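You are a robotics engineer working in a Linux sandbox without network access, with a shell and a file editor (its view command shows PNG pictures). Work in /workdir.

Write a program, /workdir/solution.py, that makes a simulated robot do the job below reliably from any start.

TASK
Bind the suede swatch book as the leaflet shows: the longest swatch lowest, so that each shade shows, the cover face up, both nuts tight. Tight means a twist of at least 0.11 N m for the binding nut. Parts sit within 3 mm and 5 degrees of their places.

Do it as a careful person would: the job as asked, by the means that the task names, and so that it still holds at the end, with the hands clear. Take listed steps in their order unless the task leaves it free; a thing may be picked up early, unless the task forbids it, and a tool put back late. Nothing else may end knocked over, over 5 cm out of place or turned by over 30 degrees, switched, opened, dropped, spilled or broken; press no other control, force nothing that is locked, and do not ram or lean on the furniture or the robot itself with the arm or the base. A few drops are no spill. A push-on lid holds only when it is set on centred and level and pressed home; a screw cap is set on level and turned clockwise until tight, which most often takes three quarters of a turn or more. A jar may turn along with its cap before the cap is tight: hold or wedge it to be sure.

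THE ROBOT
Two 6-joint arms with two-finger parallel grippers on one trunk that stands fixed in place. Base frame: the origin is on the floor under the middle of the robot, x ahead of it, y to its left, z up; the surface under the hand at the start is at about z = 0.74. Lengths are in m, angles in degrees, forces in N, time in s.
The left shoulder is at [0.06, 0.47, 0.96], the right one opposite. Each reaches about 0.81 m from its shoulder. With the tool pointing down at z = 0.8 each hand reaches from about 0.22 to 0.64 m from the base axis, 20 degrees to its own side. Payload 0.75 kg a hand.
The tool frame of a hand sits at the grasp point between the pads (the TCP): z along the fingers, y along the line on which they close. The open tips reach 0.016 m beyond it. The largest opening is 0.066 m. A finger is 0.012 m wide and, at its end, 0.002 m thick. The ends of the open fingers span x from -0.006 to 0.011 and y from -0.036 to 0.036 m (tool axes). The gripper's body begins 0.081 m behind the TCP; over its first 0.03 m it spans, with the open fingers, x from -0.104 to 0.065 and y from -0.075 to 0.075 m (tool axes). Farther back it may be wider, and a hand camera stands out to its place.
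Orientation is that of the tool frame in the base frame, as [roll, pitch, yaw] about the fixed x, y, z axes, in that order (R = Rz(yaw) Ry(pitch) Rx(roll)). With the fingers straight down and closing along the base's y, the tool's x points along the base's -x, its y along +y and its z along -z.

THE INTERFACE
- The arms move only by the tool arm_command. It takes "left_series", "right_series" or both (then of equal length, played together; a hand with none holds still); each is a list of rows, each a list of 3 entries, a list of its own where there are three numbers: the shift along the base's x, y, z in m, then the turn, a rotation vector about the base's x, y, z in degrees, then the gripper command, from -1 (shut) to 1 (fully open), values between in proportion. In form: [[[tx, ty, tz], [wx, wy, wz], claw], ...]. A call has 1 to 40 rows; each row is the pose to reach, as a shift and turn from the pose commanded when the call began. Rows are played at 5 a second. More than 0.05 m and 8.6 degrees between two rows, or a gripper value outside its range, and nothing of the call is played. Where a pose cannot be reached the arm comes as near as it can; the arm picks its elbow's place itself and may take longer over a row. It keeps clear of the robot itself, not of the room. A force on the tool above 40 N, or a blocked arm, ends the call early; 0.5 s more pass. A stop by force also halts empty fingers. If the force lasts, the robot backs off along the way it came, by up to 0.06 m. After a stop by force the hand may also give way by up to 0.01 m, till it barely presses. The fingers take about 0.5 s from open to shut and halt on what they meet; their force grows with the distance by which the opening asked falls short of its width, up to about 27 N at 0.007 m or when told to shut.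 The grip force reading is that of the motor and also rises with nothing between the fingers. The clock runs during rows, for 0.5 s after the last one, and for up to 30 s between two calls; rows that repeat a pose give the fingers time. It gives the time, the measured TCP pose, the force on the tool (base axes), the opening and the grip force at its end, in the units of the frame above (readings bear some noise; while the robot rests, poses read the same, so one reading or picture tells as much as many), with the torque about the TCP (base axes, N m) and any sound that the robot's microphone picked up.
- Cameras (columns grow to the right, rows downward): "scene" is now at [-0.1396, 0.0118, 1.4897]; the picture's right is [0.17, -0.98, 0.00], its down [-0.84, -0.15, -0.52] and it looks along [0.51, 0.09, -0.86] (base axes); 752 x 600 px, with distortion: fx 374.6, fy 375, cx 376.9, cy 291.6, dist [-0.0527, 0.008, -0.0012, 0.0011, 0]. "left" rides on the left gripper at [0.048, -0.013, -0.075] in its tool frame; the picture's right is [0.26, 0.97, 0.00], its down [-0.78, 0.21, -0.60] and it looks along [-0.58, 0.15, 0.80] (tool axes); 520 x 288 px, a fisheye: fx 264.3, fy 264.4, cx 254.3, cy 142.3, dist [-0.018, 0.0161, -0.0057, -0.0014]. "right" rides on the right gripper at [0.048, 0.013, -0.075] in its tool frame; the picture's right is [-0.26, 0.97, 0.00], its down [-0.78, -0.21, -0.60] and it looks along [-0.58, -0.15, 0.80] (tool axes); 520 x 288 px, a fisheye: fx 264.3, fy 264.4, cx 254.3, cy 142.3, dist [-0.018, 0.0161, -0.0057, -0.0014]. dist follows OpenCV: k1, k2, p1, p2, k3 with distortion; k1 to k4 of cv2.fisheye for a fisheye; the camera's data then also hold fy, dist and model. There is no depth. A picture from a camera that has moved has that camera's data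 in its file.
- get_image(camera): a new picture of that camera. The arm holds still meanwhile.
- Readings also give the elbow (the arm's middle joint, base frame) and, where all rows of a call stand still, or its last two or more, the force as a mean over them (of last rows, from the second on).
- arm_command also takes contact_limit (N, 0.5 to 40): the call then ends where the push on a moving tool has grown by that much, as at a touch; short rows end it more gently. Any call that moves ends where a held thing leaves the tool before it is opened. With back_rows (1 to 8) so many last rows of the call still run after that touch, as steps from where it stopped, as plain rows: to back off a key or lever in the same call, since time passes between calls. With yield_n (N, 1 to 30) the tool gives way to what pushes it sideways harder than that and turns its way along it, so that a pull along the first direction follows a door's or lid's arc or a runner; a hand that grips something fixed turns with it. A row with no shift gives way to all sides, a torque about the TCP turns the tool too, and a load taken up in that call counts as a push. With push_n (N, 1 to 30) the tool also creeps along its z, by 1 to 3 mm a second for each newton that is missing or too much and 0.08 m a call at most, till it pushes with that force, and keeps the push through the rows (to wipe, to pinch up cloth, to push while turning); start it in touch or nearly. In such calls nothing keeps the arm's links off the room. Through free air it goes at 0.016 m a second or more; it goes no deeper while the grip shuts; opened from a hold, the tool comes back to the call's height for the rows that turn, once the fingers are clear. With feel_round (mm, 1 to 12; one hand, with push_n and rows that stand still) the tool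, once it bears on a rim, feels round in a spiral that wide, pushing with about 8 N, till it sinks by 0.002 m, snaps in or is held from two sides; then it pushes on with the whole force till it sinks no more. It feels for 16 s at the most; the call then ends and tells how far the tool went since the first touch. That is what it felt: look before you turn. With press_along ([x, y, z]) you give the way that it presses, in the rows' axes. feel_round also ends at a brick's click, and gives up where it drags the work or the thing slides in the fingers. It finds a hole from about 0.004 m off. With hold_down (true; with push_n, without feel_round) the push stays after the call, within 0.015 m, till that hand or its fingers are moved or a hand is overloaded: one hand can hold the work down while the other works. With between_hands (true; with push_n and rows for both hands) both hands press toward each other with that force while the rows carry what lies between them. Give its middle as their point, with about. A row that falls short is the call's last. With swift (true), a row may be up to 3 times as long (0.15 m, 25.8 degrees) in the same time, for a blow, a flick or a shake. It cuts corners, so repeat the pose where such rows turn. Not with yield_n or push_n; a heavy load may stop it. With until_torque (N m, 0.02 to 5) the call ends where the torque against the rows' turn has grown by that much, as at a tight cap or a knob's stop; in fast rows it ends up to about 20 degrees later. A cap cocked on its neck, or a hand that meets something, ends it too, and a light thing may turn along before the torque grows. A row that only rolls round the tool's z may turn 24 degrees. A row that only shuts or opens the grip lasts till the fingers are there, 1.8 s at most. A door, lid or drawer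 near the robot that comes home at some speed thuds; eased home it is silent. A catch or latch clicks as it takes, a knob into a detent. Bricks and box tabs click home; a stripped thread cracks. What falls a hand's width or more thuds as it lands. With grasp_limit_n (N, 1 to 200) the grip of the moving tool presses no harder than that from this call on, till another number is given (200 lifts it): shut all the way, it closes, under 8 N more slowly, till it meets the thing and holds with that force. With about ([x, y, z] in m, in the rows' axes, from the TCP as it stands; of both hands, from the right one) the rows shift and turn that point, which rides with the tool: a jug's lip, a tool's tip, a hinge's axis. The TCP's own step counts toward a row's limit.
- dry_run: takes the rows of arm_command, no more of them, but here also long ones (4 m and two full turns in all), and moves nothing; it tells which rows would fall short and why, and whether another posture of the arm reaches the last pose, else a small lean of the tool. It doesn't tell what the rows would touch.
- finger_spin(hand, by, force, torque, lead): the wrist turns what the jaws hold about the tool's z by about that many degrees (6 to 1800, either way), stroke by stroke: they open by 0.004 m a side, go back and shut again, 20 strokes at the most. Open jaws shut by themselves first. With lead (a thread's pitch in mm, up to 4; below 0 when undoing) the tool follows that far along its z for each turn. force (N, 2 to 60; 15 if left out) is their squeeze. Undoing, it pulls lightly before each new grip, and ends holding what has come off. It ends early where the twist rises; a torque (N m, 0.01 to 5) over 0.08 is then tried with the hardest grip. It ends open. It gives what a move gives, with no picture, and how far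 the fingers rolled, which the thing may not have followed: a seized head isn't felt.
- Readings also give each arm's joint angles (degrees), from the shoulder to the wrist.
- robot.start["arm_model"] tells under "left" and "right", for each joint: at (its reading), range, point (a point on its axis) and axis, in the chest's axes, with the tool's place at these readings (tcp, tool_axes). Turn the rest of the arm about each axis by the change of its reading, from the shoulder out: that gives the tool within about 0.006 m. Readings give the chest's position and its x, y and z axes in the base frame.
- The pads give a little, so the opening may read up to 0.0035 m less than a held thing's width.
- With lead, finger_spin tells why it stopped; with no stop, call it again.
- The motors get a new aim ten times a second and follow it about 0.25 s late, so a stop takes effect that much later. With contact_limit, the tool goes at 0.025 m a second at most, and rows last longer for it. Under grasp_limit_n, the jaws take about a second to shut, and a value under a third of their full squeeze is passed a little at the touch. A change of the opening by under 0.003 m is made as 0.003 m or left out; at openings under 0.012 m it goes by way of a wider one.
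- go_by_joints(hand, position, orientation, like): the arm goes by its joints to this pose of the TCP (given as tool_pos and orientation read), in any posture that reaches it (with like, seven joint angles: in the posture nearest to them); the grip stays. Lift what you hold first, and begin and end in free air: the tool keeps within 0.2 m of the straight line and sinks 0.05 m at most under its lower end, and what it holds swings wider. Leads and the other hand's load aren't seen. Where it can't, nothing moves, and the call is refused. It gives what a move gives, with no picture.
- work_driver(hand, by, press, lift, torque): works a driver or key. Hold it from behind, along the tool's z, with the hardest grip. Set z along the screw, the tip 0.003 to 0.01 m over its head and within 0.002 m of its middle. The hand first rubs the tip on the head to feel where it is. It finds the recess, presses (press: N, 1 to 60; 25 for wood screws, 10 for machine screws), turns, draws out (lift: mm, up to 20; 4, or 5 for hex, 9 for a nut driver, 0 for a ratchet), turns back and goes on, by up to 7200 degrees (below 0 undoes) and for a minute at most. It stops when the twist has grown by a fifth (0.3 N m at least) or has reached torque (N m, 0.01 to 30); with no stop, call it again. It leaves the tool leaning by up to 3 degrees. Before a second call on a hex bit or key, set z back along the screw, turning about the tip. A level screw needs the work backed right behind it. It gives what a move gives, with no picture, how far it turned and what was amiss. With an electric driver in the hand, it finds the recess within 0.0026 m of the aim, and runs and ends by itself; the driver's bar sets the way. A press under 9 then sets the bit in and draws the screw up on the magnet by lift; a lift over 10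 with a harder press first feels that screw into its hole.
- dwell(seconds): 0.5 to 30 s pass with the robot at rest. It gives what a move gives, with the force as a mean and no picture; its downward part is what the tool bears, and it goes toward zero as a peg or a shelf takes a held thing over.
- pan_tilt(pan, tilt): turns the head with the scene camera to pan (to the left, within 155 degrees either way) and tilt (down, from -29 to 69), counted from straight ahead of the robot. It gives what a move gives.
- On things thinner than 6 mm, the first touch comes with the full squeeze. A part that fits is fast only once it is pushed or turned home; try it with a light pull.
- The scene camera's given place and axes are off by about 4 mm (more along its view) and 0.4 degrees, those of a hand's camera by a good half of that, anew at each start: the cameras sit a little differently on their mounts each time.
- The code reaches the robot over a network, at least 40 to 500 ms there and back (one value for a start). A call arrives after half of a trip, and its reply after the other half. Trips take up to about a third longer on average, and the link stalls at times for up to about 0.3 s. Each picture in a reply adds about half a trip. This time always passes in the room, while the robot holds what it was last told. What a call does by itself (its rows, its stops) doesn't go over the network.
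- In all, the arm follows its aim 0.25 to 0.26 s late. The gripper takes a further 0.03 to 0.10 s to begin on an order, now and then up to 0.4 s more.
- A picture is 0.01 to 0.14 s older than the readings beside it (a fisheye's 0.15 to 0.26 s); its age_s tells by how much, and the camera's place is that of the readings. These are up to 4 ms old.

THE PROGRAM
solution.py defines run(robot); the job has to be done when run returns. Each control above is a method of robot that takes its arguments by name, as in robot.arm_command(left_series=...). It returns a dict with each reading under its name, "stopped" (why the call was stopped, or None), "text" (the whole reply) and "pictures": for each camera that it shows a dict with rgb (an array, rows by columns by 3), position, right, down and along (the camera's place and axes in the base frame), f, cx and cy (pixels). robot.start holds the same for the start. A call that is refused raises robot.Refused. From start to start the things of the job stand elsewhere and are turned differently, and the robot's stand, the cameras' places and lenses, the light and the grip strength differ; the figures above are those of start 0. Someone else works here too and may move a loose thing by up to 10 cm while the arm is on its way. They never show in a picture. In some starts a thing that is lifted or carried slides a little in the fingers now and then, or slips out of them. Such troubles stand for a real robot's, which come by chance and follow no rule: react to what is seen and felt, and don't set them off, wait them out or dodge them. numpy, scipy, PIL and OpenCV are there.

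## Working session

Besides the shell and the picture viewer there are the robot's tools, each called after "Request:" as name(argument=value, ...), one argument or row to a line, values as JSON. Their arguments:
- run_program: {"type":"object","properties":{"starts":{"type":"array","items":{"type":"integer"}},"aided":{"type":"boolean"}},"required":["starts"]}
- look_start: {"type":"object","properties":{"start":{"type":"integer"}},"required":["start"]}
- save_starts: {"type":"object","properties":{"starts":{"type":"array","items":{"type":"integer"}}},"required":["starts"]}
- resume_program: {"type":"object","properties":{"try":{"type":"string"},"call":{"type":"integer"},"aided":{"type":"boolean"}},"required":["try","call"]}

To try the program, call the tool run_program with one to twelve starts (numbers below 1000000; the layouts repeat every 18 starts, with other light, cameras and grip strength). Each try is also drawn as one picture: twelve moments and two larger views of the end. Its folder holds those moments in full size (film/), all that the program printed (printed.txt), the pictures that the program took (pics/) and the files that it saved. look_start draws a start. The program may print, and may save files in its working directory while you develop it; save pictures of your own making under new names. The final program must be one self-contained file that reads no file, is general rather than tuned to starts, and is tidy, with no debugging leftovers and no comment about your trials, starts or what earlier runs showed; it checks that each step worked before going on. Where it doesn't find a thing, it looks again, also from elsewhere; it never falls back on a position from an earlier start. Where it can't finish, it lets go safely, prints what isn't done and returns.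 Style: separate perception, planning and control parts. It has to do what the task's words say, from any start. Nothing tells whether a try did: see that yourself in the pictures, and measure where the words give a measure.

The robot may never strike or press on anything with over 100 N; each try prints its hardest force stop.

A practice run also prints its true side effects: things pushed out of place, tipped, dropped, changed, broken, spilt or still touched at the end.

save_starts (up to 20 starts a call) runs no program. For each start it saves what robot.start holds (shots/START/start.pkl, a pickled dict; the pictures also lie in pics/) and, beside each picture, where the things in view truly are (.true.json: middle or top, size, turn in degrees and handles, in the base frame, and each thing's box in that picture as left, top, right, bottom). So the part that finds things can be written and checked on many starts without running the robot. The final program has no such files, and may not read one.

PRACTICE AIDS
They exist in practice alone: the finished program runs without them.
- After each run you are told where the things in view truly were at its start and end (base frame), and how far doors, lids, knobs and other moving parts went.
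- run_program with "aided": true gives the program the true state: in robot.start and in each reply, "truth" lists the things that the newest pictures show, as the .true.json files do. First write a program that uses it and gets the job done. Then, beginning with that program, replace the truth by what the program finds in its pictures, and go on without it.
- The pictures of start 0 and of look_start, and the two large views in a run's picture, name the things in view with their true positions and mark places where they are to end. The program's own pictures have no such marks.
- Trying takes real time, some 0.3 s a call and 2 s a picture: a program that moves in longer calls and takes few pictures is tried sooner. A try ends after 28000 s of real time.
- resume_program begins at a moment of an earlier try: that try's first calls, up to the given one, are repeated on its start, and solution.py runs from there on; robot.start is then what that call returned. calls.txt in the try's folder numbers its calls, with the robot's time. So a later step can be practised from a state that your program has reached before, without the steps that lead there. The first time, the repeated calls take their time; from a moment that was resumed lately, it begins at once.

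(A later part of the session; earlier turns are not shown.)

Request:
run_program(
  starts=[220,221,222,223,224,225,226,227],
  aided=true,
)

```text
start 220: the program ran to its end; ended at 1817 s after 1071 calls; force stops 0; side effects: none; picture: runs/063_start220/film.png
truly, at the start (base frame, m): back board middle [0.322, 0.152, 0.763], turned 100.0 degrees; brown swatch middle [0.428, -0.125, 0.758], turned -95.0 degrees; red swatch middle [0.35, 0.343, 0.758], turned -92.0 degrees; orange swatch middle [0.278, -0.112, 0.758], turned -95.0 degrees; beige swatch middle [0.5, 0.336, 0.758], turned -92.0 degrees; green swatch middle [0.275, 0.346, 0.758], turned -92.0 degrees; blue swatch middle [0.502, -0.132, 0.758], turned -95.0 degrees; grey swatch middle [0.425, 0.339, 0.758], turned -92.0 degrees; front cover middle [0.353, -0.119, 0.758], turned -95.0 degrees; binding plate middle [0.506, 0.058, 0.757], turned -84.0 degrees; binding nut middle [0.414, 0.121, 0.746], turned -161.0 degrees; binding nut middle [0.407, 0.165, 0.746], turned 150.0 degrees; swatch rack middle [0.387, 0.341, 0.748], turned -92.0 degrees; swatch book leaflet middle [0.628, 0.081, 0.885], turned -89.0 degrees; plate rest middle [0.506, 0.058, 0.747], turned -84.0 degrees; swatch rack middle [0.39, -0.122, 0.748], turned -95.0 degrees
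truly, at the end (base frame, m): back board middle [0.337, 0.089, 0.763], turned -99.0 degrees; brown swatch middle [0.338, 0.09, 0.748], turned -98.0 degrees; red swatch middle [0.338, 0.098, 0.751], turned -98.0 degrees; orange swatch middle [0.34, 0.103, 0.755], turned -98.0 degrees; beige swatch middle [0.34, 0.109, 0.758], turned -98.0 degrees; green swatch middle [0.341, 0.115, 0.762], turned -98.0 degrees; blue swatch middle [0.342, 0.121, 0.765], turned -98.0 degrees; grey swatch middle [0.342, 0.127, 0.768], turned -99.0 degrees; front cover middle [0.343, 0.133, 0.772], turned -98.0 degrees; binding plate middle [0.344, 0.142, 0.776], turned -99.0 degrees; binding nut middle [0.341, 0.119, 0.784], turned 7.0 degrees; binding nut middle [0.348, 0.164, 0.784], turned 3.0 degrees; brass letter middle [0.342, 0.502, 0.763], turned -90.0 degrees; brass type middle [0.342, 0.554, 0.763], turned -90.0 degrees; brass type middle [0.342, 0.606, 0.763], turned -90.0 degrees; knurled nut middle [0.398, 0.502, 0.754], turned 90.0 degrees
Setback: the green swatch is not seen in the book.
  at t=390.5
   examine ('up', array([415.9, 120.8,  -0.0])) [([414, 121, 746], 0), ([407, 165, 746], 0)]
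-- upset
Setback: the nut is askew in the hand.
  at t=1184.3
   examine ('head', array([416.3, 146.4,  -0.0])) [([414, 146, 746], 180), ([359, 161, 784], 0)]
Setback: the nut has moved.
  at t=1266.6
   examine ('head', array([459.7, 231.7,   0.0])) [([458, 231, 746], 180), ([359, 161, 784], 0)]
   examine ('side', array([ 458.8,  254.7, -115.7])) [([456, 253, 749], 89), ([359, 161, 784], 0)]
   examine ('up', array([491.7, 238.7,   0.0])) [([490, 238, 746], 0), ([359, 161, 784], 0)]
The book is bound and both nuts are tight.

start 221: the program ran to its end; ended at 2214 s after 1261 calls; force stops 0; side effects: none; picture: runs/063_start221/film.png
truly, at the start (base frame, m): back board middle [0.355, 0.082, 0.763], turned -57.0 degrees; brown swatch middle [0.451, -0.132, 0.758], turned -88.0 degrees; red swatch middle [0.382, 0.383, 0.758], turned -119.0 degrees; orange swatch middle [0.301, -0.137, 0.758], turned -88.0 degrees; beige swatch middle [0.513, 0.31, 0.758], turned -119.0 degrees; green swatch middle [0.317, 0.42, 0.758], turned -119.0 degrees; blue swatch middle [0.526, -0.129, 0.758], turned -88.0 degrees; grey swatch middle [0.448, 0.347, 0.758], turned -119.0 degrees; front cover middle [0.376, -0.135, 0.758], turned -88.0 degrees; binding plate middle [0.541, 0.065, 0.757], turned -85.0 degrees; binding nut middle [0.345, 0.205, 0.746], turned 68.0 degrees; binding nut middle [0.478, 0.029, 0.746], turned -33.0 degrees; swatch rack middle [0.413, -0.133, 0.748], turned -88.0 degrees; plate rest middle [0.541, 0.065, 0.747], turned -85.0 degrees; swatch book leaflet middle [0.672, 0.102, 0.885], turned -88.0 degrees; swatch rack middle [0.415, 0.365, 0.748], turned -119.0 degrees
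truly, at the end (base frame, m): back board middle [0.314, 0.046, 0.763], turned -78.0 degrees; brown swatch middle [0.314, 0.047, 0.748], turned -77.0 degrees; red swatch middle [0.313, 0.054, 0.751], turned -77.0 degrees; orange swatch middle [0.311, 0.06, 0.755], turned -77.0 degrees; beige swatch middle [0.31, 0.065, 0.758], turned -77.0 degrees; green swatch middle [0.308, 0.071, 0.762], turned -77.0 degrees; blue swatch middle [0.307, 0.077, 0.765], turned -78.0 degrees; grey swatch middle [0.305, 0.083, 0.769], turned -78.0 degrees; front cover middle [0.304, 0.088, 0.772], turned -78.0 degrees; binding plate middle [0.302, 0.098, 0.776], turned -78.0 degrees; binding nut middle [0.298, 0.12, 0.784], turned 155.0 degrees; binding nut middle [0.307, 0.075, 0.784], turned -35.0 degrees; brass letter middle [0.392, 0.552, 0.763], turned -90.0 degrees; brass type middle [0.392, 0.604, 0.763], turned -90.0 degrees; swatch rack middle [0.415, 0.365, 0.748], turned -119.0 degrees; knurled nut middle [0.448, 0.552, 0.754], turned 90.0 degrees
Setback: the orange swatch is not seen in the book.
  at t=291.1
Setback: the grey swatch does not go onto the posts.
  at t=739.0
   examine ('up', array([337.1, 205.1,   0.0])) [([345, 205, 746], 0), ([478, 29, 746], 0)]
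-- upset
Setback: the nut is not where it was.
  at t=1048.6
   examine ('side', array([ 357.9,  236.2, -148.1])) [([364, 235, 749], 89), ([478, 29, 746], 0)]
   examine ('up', array([351.7, 236.9,  -0.0])) [([360, 237, 746], 0), ([478, 29, 746], 0)]
   examine ('up', array([469.6,  29.5,  -0.0])) [([360, 237, 746], 0), ([478, 29, 746], 0)]
Setback: the left arm did not finish its move: stopped in row 2 (left hand): the held thing left the tool; the commanded pose is now the measured one.
  at t=1511.2
   examine ('up', array([469.6,  29.5,  -0.0])) [([322, 130, 784], 0), ([478, 29, 746], 0)]
The book is bound and both nuts are tight.

start 222: the program ran to its end; ended at 1523 s after 831 calls; force stops 7, the hardest at 41 N; side effects: none; picture: runs/063_start222/film.png
truly, at the start (base frame, m): back board middle [0.405, 0.059, 0.763], turned -128.0 degrees; brown swatch middle [0.459, -0.203, 0.758], turned -91.0 degrees; red swatch middle [0.413, 0.275, 0.758], turned -86.0 degrees; orange swatch middle [0.309, -0.2, 0.758], turned -91.0 degrees; beige swatch middle [0.563, 0.285, 0.758], turned -86.0 degrees; green swatch middle [0.338, 0.27, 0.758], turned -86.0 degrees; blue swatch middle [0.534, -0.204, 0.758], turned -91.0 degrees; grey swatch middle [0.488, 0.28, 0.758], turned -86.0 degrees; front cover middle [0.384, -0.202, 0.758], turned -91.0 degrees; binding plate middle [0.531, 0.026, 0.757], turned -91.0 degrees; binding nut middle [0.652, 0.276, 0.746], turned 60.0 degrees; binding nut middle [0.479, 0.177, 0.746], turned 116.0 degrees; swatch rack middle [0.421, -0.202, 0.748], turned -91.0 degrees; swatch rack middle [0.45, 0.278, 0.748], turned -86.0 degrees; plate rest middle [0.531, 0.026, 0.747], turned -91.0 degrees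; swatch book leaflet middle [0.679, 0.02, 0.885], turned -90.0 degrees
truly, at the end (base frame, m): back board middle [0.249, 0.156, 0.763], turned 125.0 degrees; brown swatch middle [0.249, 0.154, 0.748], turned 126.0 degrees; red swatch middle [0.253, 0.149, 0.751], turned 126.0 degrees; orange swatch middle [0.256, 0.144, 0.754], turned 126.0 degrees; beige swatch middle [0.26, 0.139, 0.758], turned 126.0 degrees; green swatch middle [0.264, 0.134, 0.761], turned 126.0 degrees; blue swatch middle [0.267, 0.13, 0.765], turned 126.0 degrees; grey swatch middle [0.27, 0.125, 0.768], turned 126.0 degrees; front cover middle [0.274, 0.12, 0.771], turned 126.0 degrees; binding plate middle [0.279, 0.113, 0.775], turned 126.0 degrees; binding nut middle [0.389, 0.124, 0.746], turned -29.0 degrees; binding nut middle [0.479, 0.177, 0.746], turned 116.0 degrees; brass type middle [0.392, 0.504, 0.763], turned -90.0 degrees; brass letter middle [0.392, 0.452, 0.763], turned -90.0 degrees; brass type middle [0.392, 0.556, 0.763], turned -90.0 degrees; brass type middle [0.392, 0.608, 0.763], turned -90.0 degrees
   examine ('up', array([654.2, 265.6,   0.0])) [([652, 276, 746], 0), ([479, 177, 746], 0)]
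   examine ('side', array([419.6, 183.3,  64.2])) [([417, 193, 749], 89), ([479, 177, 746], 0)]
-- upset
Setback: the nut does not go onto the post.
  at t=866.1
   examine ('up', array([480.6, 167.5,   0.0])) []
   examine ('head', array([293.1, 100.7,  -0.0])) []
   examine ('side', array([354.4, 141.0,  33.7])) [([352, 151, 749], 89), ([479, 177, 746], 0)]
   examine ('up', array([357.5, 145.9,   0.0])) [([355, 156, 746], 0), ([479, 177, 746], 0)]
Setback: the nut does not go onto the post.
  at t=1198.7
   examine ('up', array([480.7, 167.4,  -0.0])) [([293, 96, 746], 0), ([479, 177, 746], 0)]
   examine ('up', array([295.0,  86.4,   0.0])) [([293, 96, 746], 0), ([479, 177, 746], 0)]
Setback: the book is not where it was.
  at t=1368.3
Setback: the left arm did not finish its move: stopped in row 24 (left hand): the force on the tool passed its limit at 40 N (the readings are from after the stop); the commanded pose is now the measured one.
  at t=1387.5
Setback: the left arm did not finish its move: stopped in row 20 (left hand): the force on the tool passed its limit at 40 N (the readings are from after the stop); the commanded pose is now the measured one.
  at t=1401.9
Setback: the left arm did not finish its move: stopped in row 21 (left hand): the force on the tool passed its limit at 40 N (the readings are from after the stop); the commanded pose is now the measured one.
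  at t=1425.1
Setback: the left arm did not finish its move: stopped in row 21 (left hand): the force on the tool passed its limit at 40 N (the readings are from after the stop); the commanded pose is now the measured one.
  at t=1439.8
Setback: the left arm did not finish its move: stopped in row 17 (left hand): the force on the tool passed its limit at 40 N (the readings are from after the stop); the commanded pose is now the measured one.
Setback: the left arm did not finish its move: stopped in row 18 (left hand): the force on the tool passed its limit at 41 N (the readings are from after the stop); the commanded pose is now the measured one.
Setback: the left arm did not finish its move: stopped in row 18 (left hand): the force on the tool passed its limit at 40 N (the readings are from after the stop); the commanded pose is now the measured one.
Not done: the nut on post 1 is not tight; the nut on post 2 is not tight.

start 223: the program ran to its end; ended at 1550 s after 944 calls; force stops 0; side effects: none; picture: runs/063_start223/film.png
truly, at the start (base frame, m): back board middle [0.418, 0.112, 0.763], turned -50.0 degrees; brown swatch middle [0.452, -0.14, 0.758], turned -90.0 degrees; red swatch middle [0.403, 0.37, 0.758], turned -93.0 degrees; orange swatch middle [0.302, -0.142, 0.758], turned -90.0 degrees; beige swatch middle [0.553, 0.363, 0.758], turned -93.0 degrees; green swatch middle [0.328, 0.373, 0.758], turned -93.0 degrees; blue swatch middle [0.527, -0.14, 0.758], turned -90.0 degrees; grey swatch middle [0.478, 0.366, 0.758], turned -93.0 degrees; front cover middle [0.377, -0.141, 0.758], turned -90.0 degrees; binding plate middle [0.53, 0.12, 0.757], turned -90.0 degrees; binding nut middle [0.58, 0.15, 0.746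], turned -22.0 degrees; binding nut middle [0.309, 0.186, 0.746], turned 36.0 degrees; swatch rack middle [0.414, -0.141, 0.748], turned -90.0 degrees; plate rest middle [0.53, 0.12, 0.747], turned -90.0 degrees; swatch rack middle [0.44, 0.368, 0.748], turned -93.0 degrees; swatch book leaflet middle [0.679, 0.12, 0.885], turned -90.0 degrees
truly, at the end (base frame, m): back board middle [0.365, 0.053, 0.763], turned -103.0 degrees; brown swatch middle [0.366, 0.054, 0.748], turned -102.0 degrees; red swatch middle [0.367, 0.061, 0.751], turned -102.0 degrees; orange swatch middle [0.368, 0.066, 0.755], turned -102.0 degrees; beige swatch middle [0.369, 0.072, 0.758], turned -102.0 degrees; green swatch middle [0.37, 0.079, 0.762], turned -102.0 degrees; blue swatch middle [0.371, 0.083, 0.765], turned -103.0 degrees; grey swatch middle [0.373, 0.09, 0.769], turned -102.0 degrees; front cover middle [0.374, 0.095, 0.772], turned -103.0 degrees; binding plate middle [0.376, 0.104, 0.776], turned -103.0 degrees; binding nut middle [0.371, 0.082, 0.784], turned 52.0 degrees; binding nut middle [0.381, 0.127, 0.784], turned 88.0 degrees; brass letter middle [0.392, 0.552, 0.763], turned -90.0 degrees; brass type middle [0.392, 0.604, 0.763], turned -90.0 degrees; knurled nut middle [0.448, 0.552, 0.754], turned 90.0 degrees; brass type middle [0.392, 0.656, 0.763], turned -90.0 degrees
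   examine ('up', array([581.8, 150.3,  -0.0])) [([580, 150, 746], 0), ([309, 186, 746], 0)]
   examine ('head', array([487.4, 245.0,   0.0])) []
upsetting went wrong Setback('the nut has moved')
-- upset
Setback: there is no nut to be seen.
  at t=965.0
   examine ('head', array([517.4, 288.3,   0.0])) []
   examine ('side', array([502.6, 279.4,  58.2])) [([511, 278, 749], 89), ([393, 125, 784], 0)]
   examine ('up', array([501.9, 280.2,  -0.0])) [([510, 279, 746], 0), ([393, 125, 784], 0)]
Setback: the book is not where it was.
  at t=1284.0
The book is bound and both nuts are tight.

start 224: the program ran to its end; ended at 1798 s after 1156 calls; force stops 0; side effects: none; picture: runs/063_start224/film.png
truly, at the start (base frame, m): back board middle [0.382, 0.063, 0.763], turned -159.0 degrees; brown swatch middle [0.478, -0.125, 0.758], turned -82.0 degrees; red swatch middle [0.392, 0.343, 0.758], turned -70.0 degrees; orange swatch middle [0.329, -0.147, 0.758], turned -82.0 degrees; beige swatch middle [0.533, 0.394, 0.758], turned -70.0 degrees; green swatch middle [0.322, 0.317, 0.758], turned -70.0 degrees; blue swatch middle [0.552, -0.114, 0.758], turned -82.0 degrees; grey swatch middle [0.463, 0.368, 0.758], turned -70.0 degrees; front cover middle [0.404, -0.136, 0.758], turned -82.0 degrees; binding plate middle [0.517, 0.105, 0.757], turned -95.0 degrees; binding nut middle [0.479, 0.229, 0.746], turned 12.0 degrees; binding nut middle [0.575, 0.146, 0.746], turned 94.0 degrees; swatch rack middle [0.441, -0.13, 0.748], turned -82.0 degrees; plate rest middle [0.517, 0.105, 0.747], turned -95.0 degrees; swatch book leaflet middle [0.67, 0.109, 0.885], turned -90.0 degrees; swatch rack middle [0.427, 0.356, 0.748], turned -70.0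 degrees
truly, at the end (base frame, m): back board middle [0.283, 0.04, 0.763], turned -62.0 degrees; brown swatch middle [0.283, 0.041, 0.748], turned -61.0 degrees; red swatch middle [0.28, 0.047, 0.751], turned -61.0 degrees; orange swatch middle [0.277, 0.053, 0.755], turned -61.0 degrees; beige swatch middle [0.273, 0.057, 0.758], turned -62.0 degrees; green swatch middle [0.271, 0.063, 0.762], turned -62.0 degrees; blue swatch middle [0.267, 0.068, 0.765], turned -62.0 degrees; grey swatch middle [0.265, 0.074, 0.768], turned -62.0 degrees; front cover middle [0.262, 0.079, 0.772], turned -62.0 degrees; binding plate middle [0.258, 0.087, 0.776], turned -62.0 degrees; binding nut middle [0.248, 0.107, 0.784], turned -115.0 degrees; binding nut middle [0.269, 0.066, 0.784], turned -87.0 degrees; brass letter middle [0.392, 0.552, 0.763], turned -90.0 degrees; brass type middle [0.392, 0.604, 0.763], turned -90.0 degrees; knurled nut middle [0.448, 0.552, 0.754], turned 90.0 degrees; brass type middle [0.392, 0.656, 0.763], turned -90.0 degrees
   examine ('up', array([577.0, 146.3,   0.0])) [([479, 229, 746], 0), ([575, 146, 746], 0)]
   examine ('head', array([473.9, 189.1,  -0.0])) [([479, 229, 746], 0), ([472, 189, 746], 180)]
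-- upset
Setback: the nut is not where it was.
  at t=1080.1
   examine ('side', array([ 460.6,  178.1, -118.4])) [([312, 128, 784], 0), ([458, 176, 749], 89)]
   examine ('up', array([460.0, 178.3,  -0.0])) [([312, 128, 784], 0), ([458, 178, 746], 0)]
Setback: the left arm did not finish its move: stopped in row 2 (left hand): the held thing left the tool; the commanded pose is now the measured one.
  at t=1576.5
Setback: the left arm did not finish its move: stopped in row 1 (left hand): the held thing left the tool; the commanded pose is now the measured one.
  at t=1662.3
The book is bound and both nuts are tight.

start 225: the program ran to its end; ended at 1991 s after 1065 calls; force stops 0; side effects: none; picture: runs/063_start225/film.png
truly, at the start (base frame, m): back board middle [0.368, 0.167, 0.763], turned -88.0 degrees; brown swatch middle [0.465, -0.166, 0.758], turned -108.0 degrees; red swatch middle [0.413, 0.363, 0.758], turned -92.0 degrees; orange swatch middle [0.323, -0.119, 0.758], turned -108.0 degrees; beige swatch middle [0.563, 0.359, 0.758], turned -92.0 degrees; green swatch middle [0.338, 0.365, 0.758], turned -92.0 degrees; blue swatch middle [0.536, -0.19, 0.758], turned -108.0 degrees; grey swatch middle [0.488, 0.361, 0.758], turned -92.0 degrees; front cover middle [0.394, -0.143, 0.758], turned -108.0 degrees; binding plate middle [0.494, 0.047, 0.757], turned -96.0 degrees; binding nut middle [0.565, 0.098, 0.746], turned 112.0 degrees; binding nut middle [0.285, 0.111, 0.746], turned 87.0 degrees; swatch rack middle [0.429, -0.155, 0.748], turned -108.0 degrees; plate rest middle [0.494, 0.047, 0.747], turned -96.0 degrees; swatch rack middle [0.45, 0.362, 0.748], turned -92.0 degrees; swatch book leaflet middle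 [0.677, 0.083, 0.885], turned -91.0 degrees
truly, at the end (base frame, m): back board middle [0.341, 0.083, 0.763], turned -102.0 degrees; brown swatch middle [0.341, 0.085, 0.748], turned -101.0 degrees; red swatch middle [0.343, 0.092, 0.751], turned -101.0 degrees; orange swatch middle [0.344, 0.098, 0.755], turned -101.0 degrees; beige swatch middle [0.345, 0.102, 0.758], turned -101.0 degrees; green swatch middle [0.346, 0.109, 0.762], turned -101.0 degrees; blue swatch middle [0.348, 0.115, 0.765], turned -101.0 degrees; grey swatch middle [0.348, 0.121, 0.769], turned -101.0 degrees; front cover middle [0.349, 0.127, 0.772], turned -101.0 degrees; binding plate middle [0.351, 0.136, 0.776], turned -102.0 degrees; binding nut middle [0.356, 0.158, 0.784], turned -94.0 degrees; binding nut middle [0.347, 0.113, 0.784], turned 143.0 degrees; brass letter middle [0.392, 0.552, 0.763], turned -90.0 degrees; brass type middle [0.392, 0.604, 0.763], turned -90.0 degrees; knurled nut middle [0.448, 0.552, 0.754], turned 90.0 degrees; brass type middle [0.392, 0.656, 0.763], turned -90.0 degrees
   examine ('up', array([567.1,  98.5,  -0.0])) [([565, 98, 746], 0), ([285, 111, 746], 0)]
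   examine ('side', array([ 477.6,  207.8, -119.0])) [([475, 205, 749], 89), ([285, 111, 746], 0)]
-- upset
Setback: the nut does not go onto the post.
  at t=987.1
   examine ('head', array([415.7,  98.6,  -0.0])) []
   examine ('side', array([ 432.6,  133.6, -116.6])) [([430, 131, 749], 89), ([285, 111, 746], 0)]
   examine ('up', array([431.8, 129.2,   0.0])) [([430, 129, 746], 0), ([285, 111, 746], 0)]
   examine ('up', array([286.8, 111.8,   0.0])) [([430, 129, 746], 0), ([285, 111, 746], 0)]
The book is bound and both nuts are tight.

start 226: the program ran to its end; ended at 1376 s after 792 calls; force stops 0; side effects: none; picture: runs/063_start226/film.png
truly, at the start (base frame, m): back board middle [0.398, 0.123, 0.763], turned -86.0 degrees; brown swatch middle [0.466, -0.096, 0.758], turned -88.0 degrees; red swatch middle [0.402, 0.381, 0.758], turned -69.0 degrees; orange swatch middle [0.316, -0.1, 0.758], turned -88.0 degrees; beige swatch middle [0.542, 0.433, 0.758], turned -69.0 degrees; green swatch middle [0.332, 0.354, 0.758], turned -69.0 degrees; blue swatch middle [0.541, -0.093, 0.758], turned -88.0 degrees; grey swatch middle [0.472, 0.407, 0.758], turned -69.0 degrees; front cover middle [0.391, -0.098, 0.758], turned -88.0 degrees; binding plate middle [0.472, 0.136, 0.757], turned -97.0 degrees; binding nut middle [0.652, -0.171, 0.746], turned -130.0 degrees; binding nut middle [0.302, 0.156, 0.746], turned -77.0 degrees; swatch rack middle [0.429, -0.097, 0.748], turned -88.0 degrees; plate rest middle [0.472, 0.136, 0.747], turned -97.0 degrees; swatch rack middle [0.437, 0.394, 0.748], turned -69.0 degrees; swatch book leaflet middle [0.672, 0.129, 0.885], turned -90.0 degrees
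truly, at the end (base frame, m): back board middle [0.375, 0.082, 0.763], turned -105.0 degrees; brown swatch middle [0.376, 0.083, 0.748], turned -104.0 degrees; red swatch middle [0.378, 0.09, 0.751], turned -104.0 degrees; orange swatch middle [0.379, 0.096, 0.755], turned -105.0 degrees; beige swatch middle [0.38, 0.101, 0.758], turned -105.0 degrees; green swatch middle [0.382, 0.107, 0.762], turned -105.0 degrees; blue swatch middle [0.384, 0.113, 0.765], turned -105.0 degrees; grey swatch middle [0.385, 0.119, 0.769], turned -105.0 degrees; front cover middle [0.387, 0.125, 0.772], turned -105.0 degrees; binding plate middle [0.388, 0.133, 0.776], turned -105.0 degrees; binding nut middle [0.395, 0.155, 0.784], turned 40.0 degrees; binding nut middle [0.312, 0.105, 0.749], turned 40.0 degrees; brass letter middle [0.392, 0.552, 0.763], turned -90.0 degrees; brass type middle [0.392, 0.604, 0.763], turned -90.0 degrees; knurled nut middle [0.448, 0.552, 0.754], turned 90.0 degrees; brass type middle [0.392, 0.656, 0.763], turned -90.0 degrees
   examine ('up', array([304.2, 146.1,   0.0])) [([652, -171, 746], 0), ([302, 156, 746], 0)]
upsetting went wrong Setback('the left arm did not finish its move: stopped in row 6 (left hand): the held thing left the tool; the commanded pose is now the measured one')
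-- upset
Setback: there is no nut to be seen.
  at t=1034.2
   examine ('side', array([312.9,  95.2, 134.1])) [([395, 155, 784], 0), ([312, 105, 749], 89)]
Setback: there is no way for the left arm.
  at t=1070.8
   examine ('side', array([313.7,  95.0, 129.1])) [([395, 155, 784], 0), ([312, 105, 749], 89)]
Setback: there is no way for the left arm.
  at t=1120.2
   examine ('side', array([313.0,  95.3, 129.5])) [([395, 155, 784], 0), ([312, 105, 749], 89)]
Setback: there is no way for the left arm.
  at t=1171.8
   examine ('side', array([312.9,  95.3, 131.2])) [([395, 155, 784], 0), ([312, 105, 749], 89)]
Setback: there is no way for the left arm.
  at t=1213.5
   examine ('side', array([313.5,  94.7, 132.2])) [([395, 155, 784], 0), ([312, 105, 749], 89)]
Setback: there is no way for the left arm.
  at t=1268.7
   examine ('side', array([313.5,  94.9, 132.3])) [([395, 155, 784], 0), ([312, 105, 749], 89)]
Setback: there is no way for the left arm.
  at t=1320.6
   examine ('side', array([313.4,  94.8, 130.5])) [([395, 155, 784], 0), ([312, 105, 749], 89)]
Setback: there is no way for the left arm.
Not done: the nut on post 2 is not tight.

start 227: the program ran to its end; ended at 2321 s after 1342 calls; force stops 0; side effects: none; picture: runs/063_start227/film.png
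truly, at the start (base frame, m): back board middle [0.373, 0.152, 0.763], turned 55.0 degrees; brown swatch middle [0.463, -0.108, 0.758], turned -87.0 degrees; red swatch middle [0.403, 0.374, 0.758], turned -83.0 degrees; orange swatch middle [0.313, -0.115, 0.758], turned -87.0 degrees; beige swatch middle [0.552, 0.391, 0.758], turned -83.0 degrees; green swatch middle [0.329, 0.365, 0.758], turned -83.0 degrees; blue swatch middle [0.538, -0.105, 0.758], turned -87.0 degrees; grey swatch middle [0.478, 0.382, 0.758], turned -83.0 degrees; front cover middle [0.388, -0.111, 0.758], turned -87.0 degrees; binding plate middle [0.528, 0.212, 0.757], turned -90.0 degrees; binding nut middle [0.372, 0.017, 0.746], turned 153.0 degrees; binding nut middle [0.513, 0.085, 0.746], turned -162.0 degrees; swatch rack middle [0.44, 0.378, 0.748], turned -83.0 degrees; plate rest middle [0.528, 0.212, 0.747], turned -90.0 degrees; knurled nut middle [0.448, 0.552, 0.754], turned 90.0 degrees; brass letter middle [0.392, 0.552, 0.763], turned -90.0 degrees
truly, at the end (base frame, m): back board middle [0.353, 0.089, 0.763], turned -108.0 degrees; brown swatch middle [0.354, 0.09, 0.748], turned -107.0 degrees; red swatch middle [0.356, 0.097, 0.751], turned -108.0 degrees; orange swatch middle [0.358, 0.103, 0.755], turned -108.0 degrees; beige swatch middle [0.36, 0.109, 0.758], turned -108.0 degrees; green swatch middle [0.361, 0.114, 0.762], turned -107.0 degrees; blue swatch middle [0.363, 0.119, 0.765], turned -107.0 degrees; grey swatch middle [0.364, 0.125, 0.768], turned -107.0 degrees; front cover middle [0.366, 0.131, 0.772], turned -107.0 degrees; binding plate middle [0.369, 0.14, 0.776], turned -108.0 degrees; binding nut middle [0.362, 0.118, 0.784], turned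 74.0 degrees; binding nut middle [0.376, 0.162, 0.784], turned 12.0 degrees; brass letter middle [0.392, 0.552, 0.763], turned -90.0 degrees; brass type middle [0.392, 0.604, 0.763], turned -90.0 degrees; knurled nut middle [0.448, 0.552, 0.754], turned 90.0 degrees; swatch rack middle [0.44, 0.378, 0.748], turned -83.0 degrees
Setback: the binding plate is not seen in the book.
  at t=615.0
   examine ('up', array([504.7,  85.3,   0.0])) [([372, 17, 746], 0), ([513, 85, 746], 0)]
   examine ('up', array([364.2,  17.4,   0.0])) [([372, 17, 746], 0), ([513, 85, 746], 0)]
   examine ('up', array([504.7,  85.4,   0.0])) [([372, 17, 746], 0), ([513, 85, 746], 0)]
   examine ('side', array([446.1, 190.8,  59.0])) [([372, 17, 746], 0), ([454, 190, 749], 89)]
-- upset
Setback: the nut does not go onto the post.
  at t=994.5
   examine ('head', array([417.3, 131.1,   0.0])) [([372, 17, 746], 0), ([425, 131, 746], 180)]
   examine ('side', array([ 446.9,  194.6, -114.3])) [([372, 17, 746], 0), ([454, 192, 749], 89)]
   examine ('up', array([444.2, 174.1,   0.0])) [([372, 17, 746], 0), ([452, 174, 746], 0)]
   examine ('up', array([364.3,  17.4,   0.0])) [([372, 17, 746], 0), ([452, 174, 746], 0)]
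Setback: the book is not where it was.
  at t=1630.2
   examine ('up', array([416.6, 115.5,   0.0])) [([425, 115, 746], 0), ([375, 161, 784], 0)]
Setback: the book is not where it was.
  at t=1762.0
   examine ('up', array([416.0, 114.8,   0.0])) [([424, 114, 746], 0), ([375, 161, 784], 0)]
The book is bound and both nuts are tight.
```

```bash
cd /workdir; awk '/===== _fasten0/{f=1} f' runs/063_start222/trace.txt | grep -v "glide\|survey v" | cut -c1-220 | tail -120
```

```text
_enter_post
  find_nut v114  [0.3 0.3 0.1 0.0 0.0 0.0] 0.78 0.38 nan nan nan nan
 -> _enter_post False
  find_book v115 binding plate [-0.0  0.1  0.0  0.0  0.0  0.0] 0.92 0.87 0.79 0.93 0.67 0.68
_enter_post
  find_nut v116  [0.4 0.4 0.1 0.0 0.0 0.0] 0.73 0.50 nan nan nan nan
 -> _enter_post False
  find_book v117 binding plate [-0.1  0.2  0.0  0.0  0.0 -0.1] 0.92 0.87 0.79 0.91 0.64 0.81
_enter_post
  find_nut v118  [0.4 0.5 0.1 0.0 0.0 0.0] 0.68 0.38 nan nan nan nan
 -> _enter_post False
  find_book v119 binding plate [-0.0  0.2  0.0  0.0  0.0 -0.0] 0.91 0.87 0.80 0.94 0.71 0.77
_enter_post
  find_nut v120  [0.4 0.3 0.0 0.0 0.0 0.0] 0.77 0.54 nan nan nan nan
 -> _enter_post False
  SETBACK the nut does not go onto the post
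 ! start_on_post Setback('the nut does not go onto the post')
##### afresh t=866.1 back 333 14 763 y-103 t0; brown 333 15 748 y-104 t0; red 334 22 751 y-103 t0; orange 336 28 755 y-103 t0; beige 338 34 758 y-103 t0; green 339 40 761 y-103 t0; blue 341 45 765 y-103 t0; grey 342 51 7
lay_down left t=866 stretch 0.487
  find_nut v121  [0.3 0.3 0.1 0.0 0.0 0.0] 0.79 0.57 nan nan nan nan
stock book [ 348.0   58.0 -104.0] nuts [482.0 168.0] [292.0 100.0]
  find_book v124 binding plate [-0.3  0.8  0.0  0.0  0.0 -0.1] 0.76 0.88 0.75 0.81 nan nan
  find_nut_on_post v124  NONE 0.34 0.21 nan nan nan nan
  find_nut_on_post v124  NONE 0.24 0.39 nan nan nan nan
lay_down left t=958 stretch 0.390
  find_nut v131  NONE 0.54 0.13 nan nan nan nan
  SETBACK the nut is askew in the hand
lay_down left t=1008 stretch 0.458
  find_nut v137  NONE 0.41 0.28 nan nan nan nan
  SETBACK the nut is askew in the hand
hold_book
take left t=1042 stretch 0.347
  find_nut v141  [-0.0 -0.2 -0.0 -0.0 -0.0  0.0] 0.86 0.83 nan nan nan nan
  find_nut v142  [ 0.1  0.1 -0.0 -0.0  0.0 -0.0] 0.84 0.69 nan nan nan nan
  find_nut v143  [-1.1 -0.2  0.0  0.0 -0.0 -0.0] 0.93 0.53 nan nan nan nan
start_on_post
  find_book v144 binding plate [ 8.0  5.9  0.0  0.0  0.0 -1.2] 0.93 0.87 0.91 0.89 0.59 0.74
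_enter_post
  find_nut v145  [ 0.5 -0.5 -0.0 -0.0  0.0 -0.0] 0.95 0.53 nan nan nan nan
 -> _enter_post False
  find_book v146 binding plate [ 0.1 -1.7  0.0  0.0  0.0  0.7] 0.92 0.85 0.83 0.91 0.59 0.65
_enter_post
  find_nut v147  [-0.1 -0.3 -0.1 -0.0  0.0  0.0] 0.92 0.48 nan nan nan nan
 -> _enter_post False
  find_book v148 binding plate [ 0.1 -0.8  0.0  0.0  0.0  0.3] 0.93 0.86 0.80 0.91 0.51 0.63
_enter_post
  find_nut v149  [-0.0 -0.4 -0.1  0.0  0.0  0.0] 0.95 0.59 nan nan nan nan
 -> _enter_post False
  find_book v150 binding plate [ 0.0 -0.3  0.0  0.0  0.0  0.2] 0.87 0.86 0.79 0.92 0.55 0.66
_enter_post
  find_nut v151  [-0.1 -0.4 -0.1 -0.0  0.0 -0.0] 0.94 0.48 nan nan nan nan
 -> _enter_post False
  find_book v152 binding plate [-0.0 -1.6  0.0  0.0  0.0  0.8] 0.92 0.87 0.78 0.95 0.57 0.63
_enter_post
  find_nut v153  [-0.0 -0.3 -0.0  0.0  0.0  0.0] 0.94 0.44 nan nan nan nan
 -> _enter_post False
  SETBACK the nut does not go onto the post
 ! start_on_post Setback('the nut does not go onto the post')
##### afresh t=1198.7 back 334 6 763 y-102 t0; brown 334 7 748 y-103 t0; red 336 14 751 y-102 t0; orange 337 20 754 y-102 t0; beige 338 26 758 y-102 t0; green 339 32 761 y-102 t0; blue 341 36 765 y-102 t0; grey 342 42 76
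lay_down left t=1199 stretch 0.492
  find_nut v154  [ 0.7 -0.6 -0.1  0.0  0.0  0.0] 0.95 0.67 nan nan nan nan
stock book [ 348.0   49.0 -104.0] nuts [482.0 168.0] [298.0  86.0]
  find_book v157 binding plate [-0.1  0.5  0.0  0.0  0.0  0.1] 0.73 0.85 0.73 0.78 nan nan
  find_nut_on_post v157  NONE 0.42 0.18 nan nan nan nan
  find_nut_on_post v157  NONE 0.21 0.38 nan nan nan nan
hold_book
take left t=1280 stretch 0.347
  find_nut v163  [ 0.0  0.1 -0.0 -0.0  0.0 -0.0] 0.81 0.87 nan nan nan nan
  find_nut v164  [-0.2 -0.1 -0.0  0.0 -0.0 -0.0] 0.77 0.84 nan nan nan nan
  find_nut v165  [ 0.4  0.2 -0.0  0.0 -0.0 -0.0] 0.94 0.71 nan nan nan nan
start_on_post
  find_book v166 binding plate [-0.7 -0.3  0.0  0.0  0.0  0.7] 0.92 0.89 0.89 0.90 0.68 0.82
_enter_post
  find_nut v167  [ 0.3  0.3 -0.0 -0.0 -0.0  0.0] 0.96 0.66 nan nan nan nan
 -> _enter_post False
  find_book v168 binding plate [-0.2 -0.9  0.0  0.0  0.0 -0.4] 0.86 0.89 0.89 0.92 0.67 0.87
_enter_post
  find_nut v169  [-1.0  1.1 -0.1 -0.0 -0.0  0.0] 0.93 0.26 nan nan nan nan
 -> _enter_post False
  find_book v170 binding plate NONE 0.93 0.26 nan nan nan nan
  SETBACK the book is not where it was
 ! start_on_post Setback('the book is not where it was')
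##### afresh t=1368.3 back 433 26 779 y-109 t11; brown 433 30 764 y-109 t11; red 435 35 769 y-108 t11; orange 437 40 773 y-108 t11; beige 439 45 778 y-108 t11; green 441 50 782 y-108 t11; blue 443 55 786 y-109 t11; grey 
lay_down left t=1368 stretch 0.557
  find_nut v171  [ 3.7 -1.6  0.0  0.0 -0.0 -0.0] 0.70 0.36 nan nan nan nan
  SETBACK the left arm did not finish its move: stopped in row 24 (left hand): the force on the tool passed its limit at 40 N (the readings are from after the stop); the commanded pose is now the measured one
 ! lay_down Setback('the left arm did not finish its move: stopped in row 24 (left hand): the force on the tool passed its limit at 40 N (the readings are from after the stop); the commanded pose is now the measured one'
##### afresh t=1387.5 back 233 129 763 y149 t0; brown 235 128 748 y149 t0; red 241 124 751 y150 t0; orange 246 121 755 y150 t0; beige 251 118 758 y150 t0; green 256 115 761 y150 t0; blue 260 112 765 y149 t0; grey 266 109
lay_down left t=1388 stretch 0.458
  find_nut v172  [ 1.2  1.4  0.0  0.0 -0.0 -0.0] 0.69 0.43 nan nan nan nan
  SETBACK the left arm did not finish its move: stopped in row 20 (left hand): the force on the tool passed its limit at 40 N (the readings are from after the stop); the commanded pose is now the measured one
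 ! lay_down Setback('the left arm did not finish its move: stopped in row 20 (left hand): the force on the tool passed its limit at 40 N (the readings are from after the stop); the commanded pose is now the measured one'
##### afresh t=1401.9 back 217 91 763 y178 t0; brown 219 91 748 y178 t0; red 226 90 751 y179 t0; orange 232 90 754 y179 t0; beige 238 90 758 y179 t0; green 244 90 761 y179 t0; blue 249 89 765 y178 t0; grey 255 89 768 y17
lay_down left t=1402 stretch 0.451
  find_nut v173  NONE 0.27 0.70 nan nan nan nan
  SETBACK the nut is askew in the hand
  SETBACK the left arm did not finish its move: stopped in row 21 (left hand): the force on the tool passed its limit at 40 N (the readings are from after the stop); the commanded pose is now the measured one
 ! lay_down Setback('the left arm did not finish its move: stopped in row 21 (left hand): the force on the tool passed its limit at 40 N (the readings are from after the stop); the commanded pose is now the measured one'
##### afresh t=1425.1 back 469 132 763 y7 t0; brown 468 131 748 y7 t0; red 461 131 751 y8 t0; orange 455 130 754 y8 t0; beige 449 129 758 y8 t0; green 443 128 761 y8 t0; blue 438 128 765 y7 t0; grey 432 127 768 y7 t0; fr
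lay_down left t=1425 stretch 0.477
  find_nut v174  [ 0.8  0.9  0.0  0.0 -0.0 -0.0] 0.72 0.37 nan nan nan nan
  SETBACK the left arm did not finish its move: stopped in row 21 (left hand): the force on the tool passed its limit at 40 N (the readings are from after the stop); the commanded pose is now the measured one
 ! lay_down Setback('the left arm did not finish its move: stopped in row 21 (left hand): the force on the tool passed its limit at 40 N (the readings are from after the stop); the commanded pose is now the measured one'
##### afresh t=1439.8 back 417 198 774 y68 t7; brown 418 198 759 y68 t7; red 415 192 761 y68 t7; orange 412 186 764 y68 t7; beige 410 180 767 y68 t7; green 408 174 769 y68 t7; blue 405 169 772 y67 t7; grey 403 163 774 y6
lay_down left t=1440 stretch 0.478
  find_nut v175  [ 0.2  0.8  0.0  0.0 -0.0 -0.0] 0.68 0.41 nan nan nan nan
  SETBACK the left arm did not finish its move: stopped in row 17 (left hand): the force on the tool passed its limit at 40 N (the readings are from after the stop); the commanded pose is now the measured one
 ! lay_down Setback('the left arm did not finish its move: stopped in row 17 (left hand): the force on the tool passed its limit at 40 N (the readings are from after the stop); the commanded pose is now the measured one'
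===== _stand_down t=1452.3
lay_down left t=1452 stretch 0.429
  find_nut v176  [ 1.0  1.1 -0.0  0.0 -0.0 -0.0] 0.70 0.31 nan nan nan nan
  SETBACK the left arm did not finish its move: stopped in row 18 (left hand): the force on the tool passed its limit at 41 N (the readings are from after the stop); the commanded pose is now the measured one
 ! lay_down Setback('the left arm did not finish its move: stopped in row 18 (left hand): the force on the tool passed its limit at 41 N (the readings are from after the stop); the commanded pose is now the measured one'
lay_down left t=1465 stretch 0.448
  find_nut v177  [ 1.4  1.2 -0.0  0.0 -0.0 -0.0] 0.64 0.62 nan nan nan nan
  SETBACK the left arm did not finish its move: stopped in row 18 (left hand): the force on the tool passed its limit at 40 N (the readings are from after the stop); the commanded pose is now the measured one
 ! lay_down Setback('the left arm did not finish its move: stopped in row 18 (left hand): the force on the tool passed its limit at 40 N (the readings are from after the stop); the commanded pose is now the measured one'
lay_down left t=1480 stretch 0.449
  find_nut v178  NONE 0.59 0.24 nan nan nan nan
  SETBACK the nut is askew in the hand
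```

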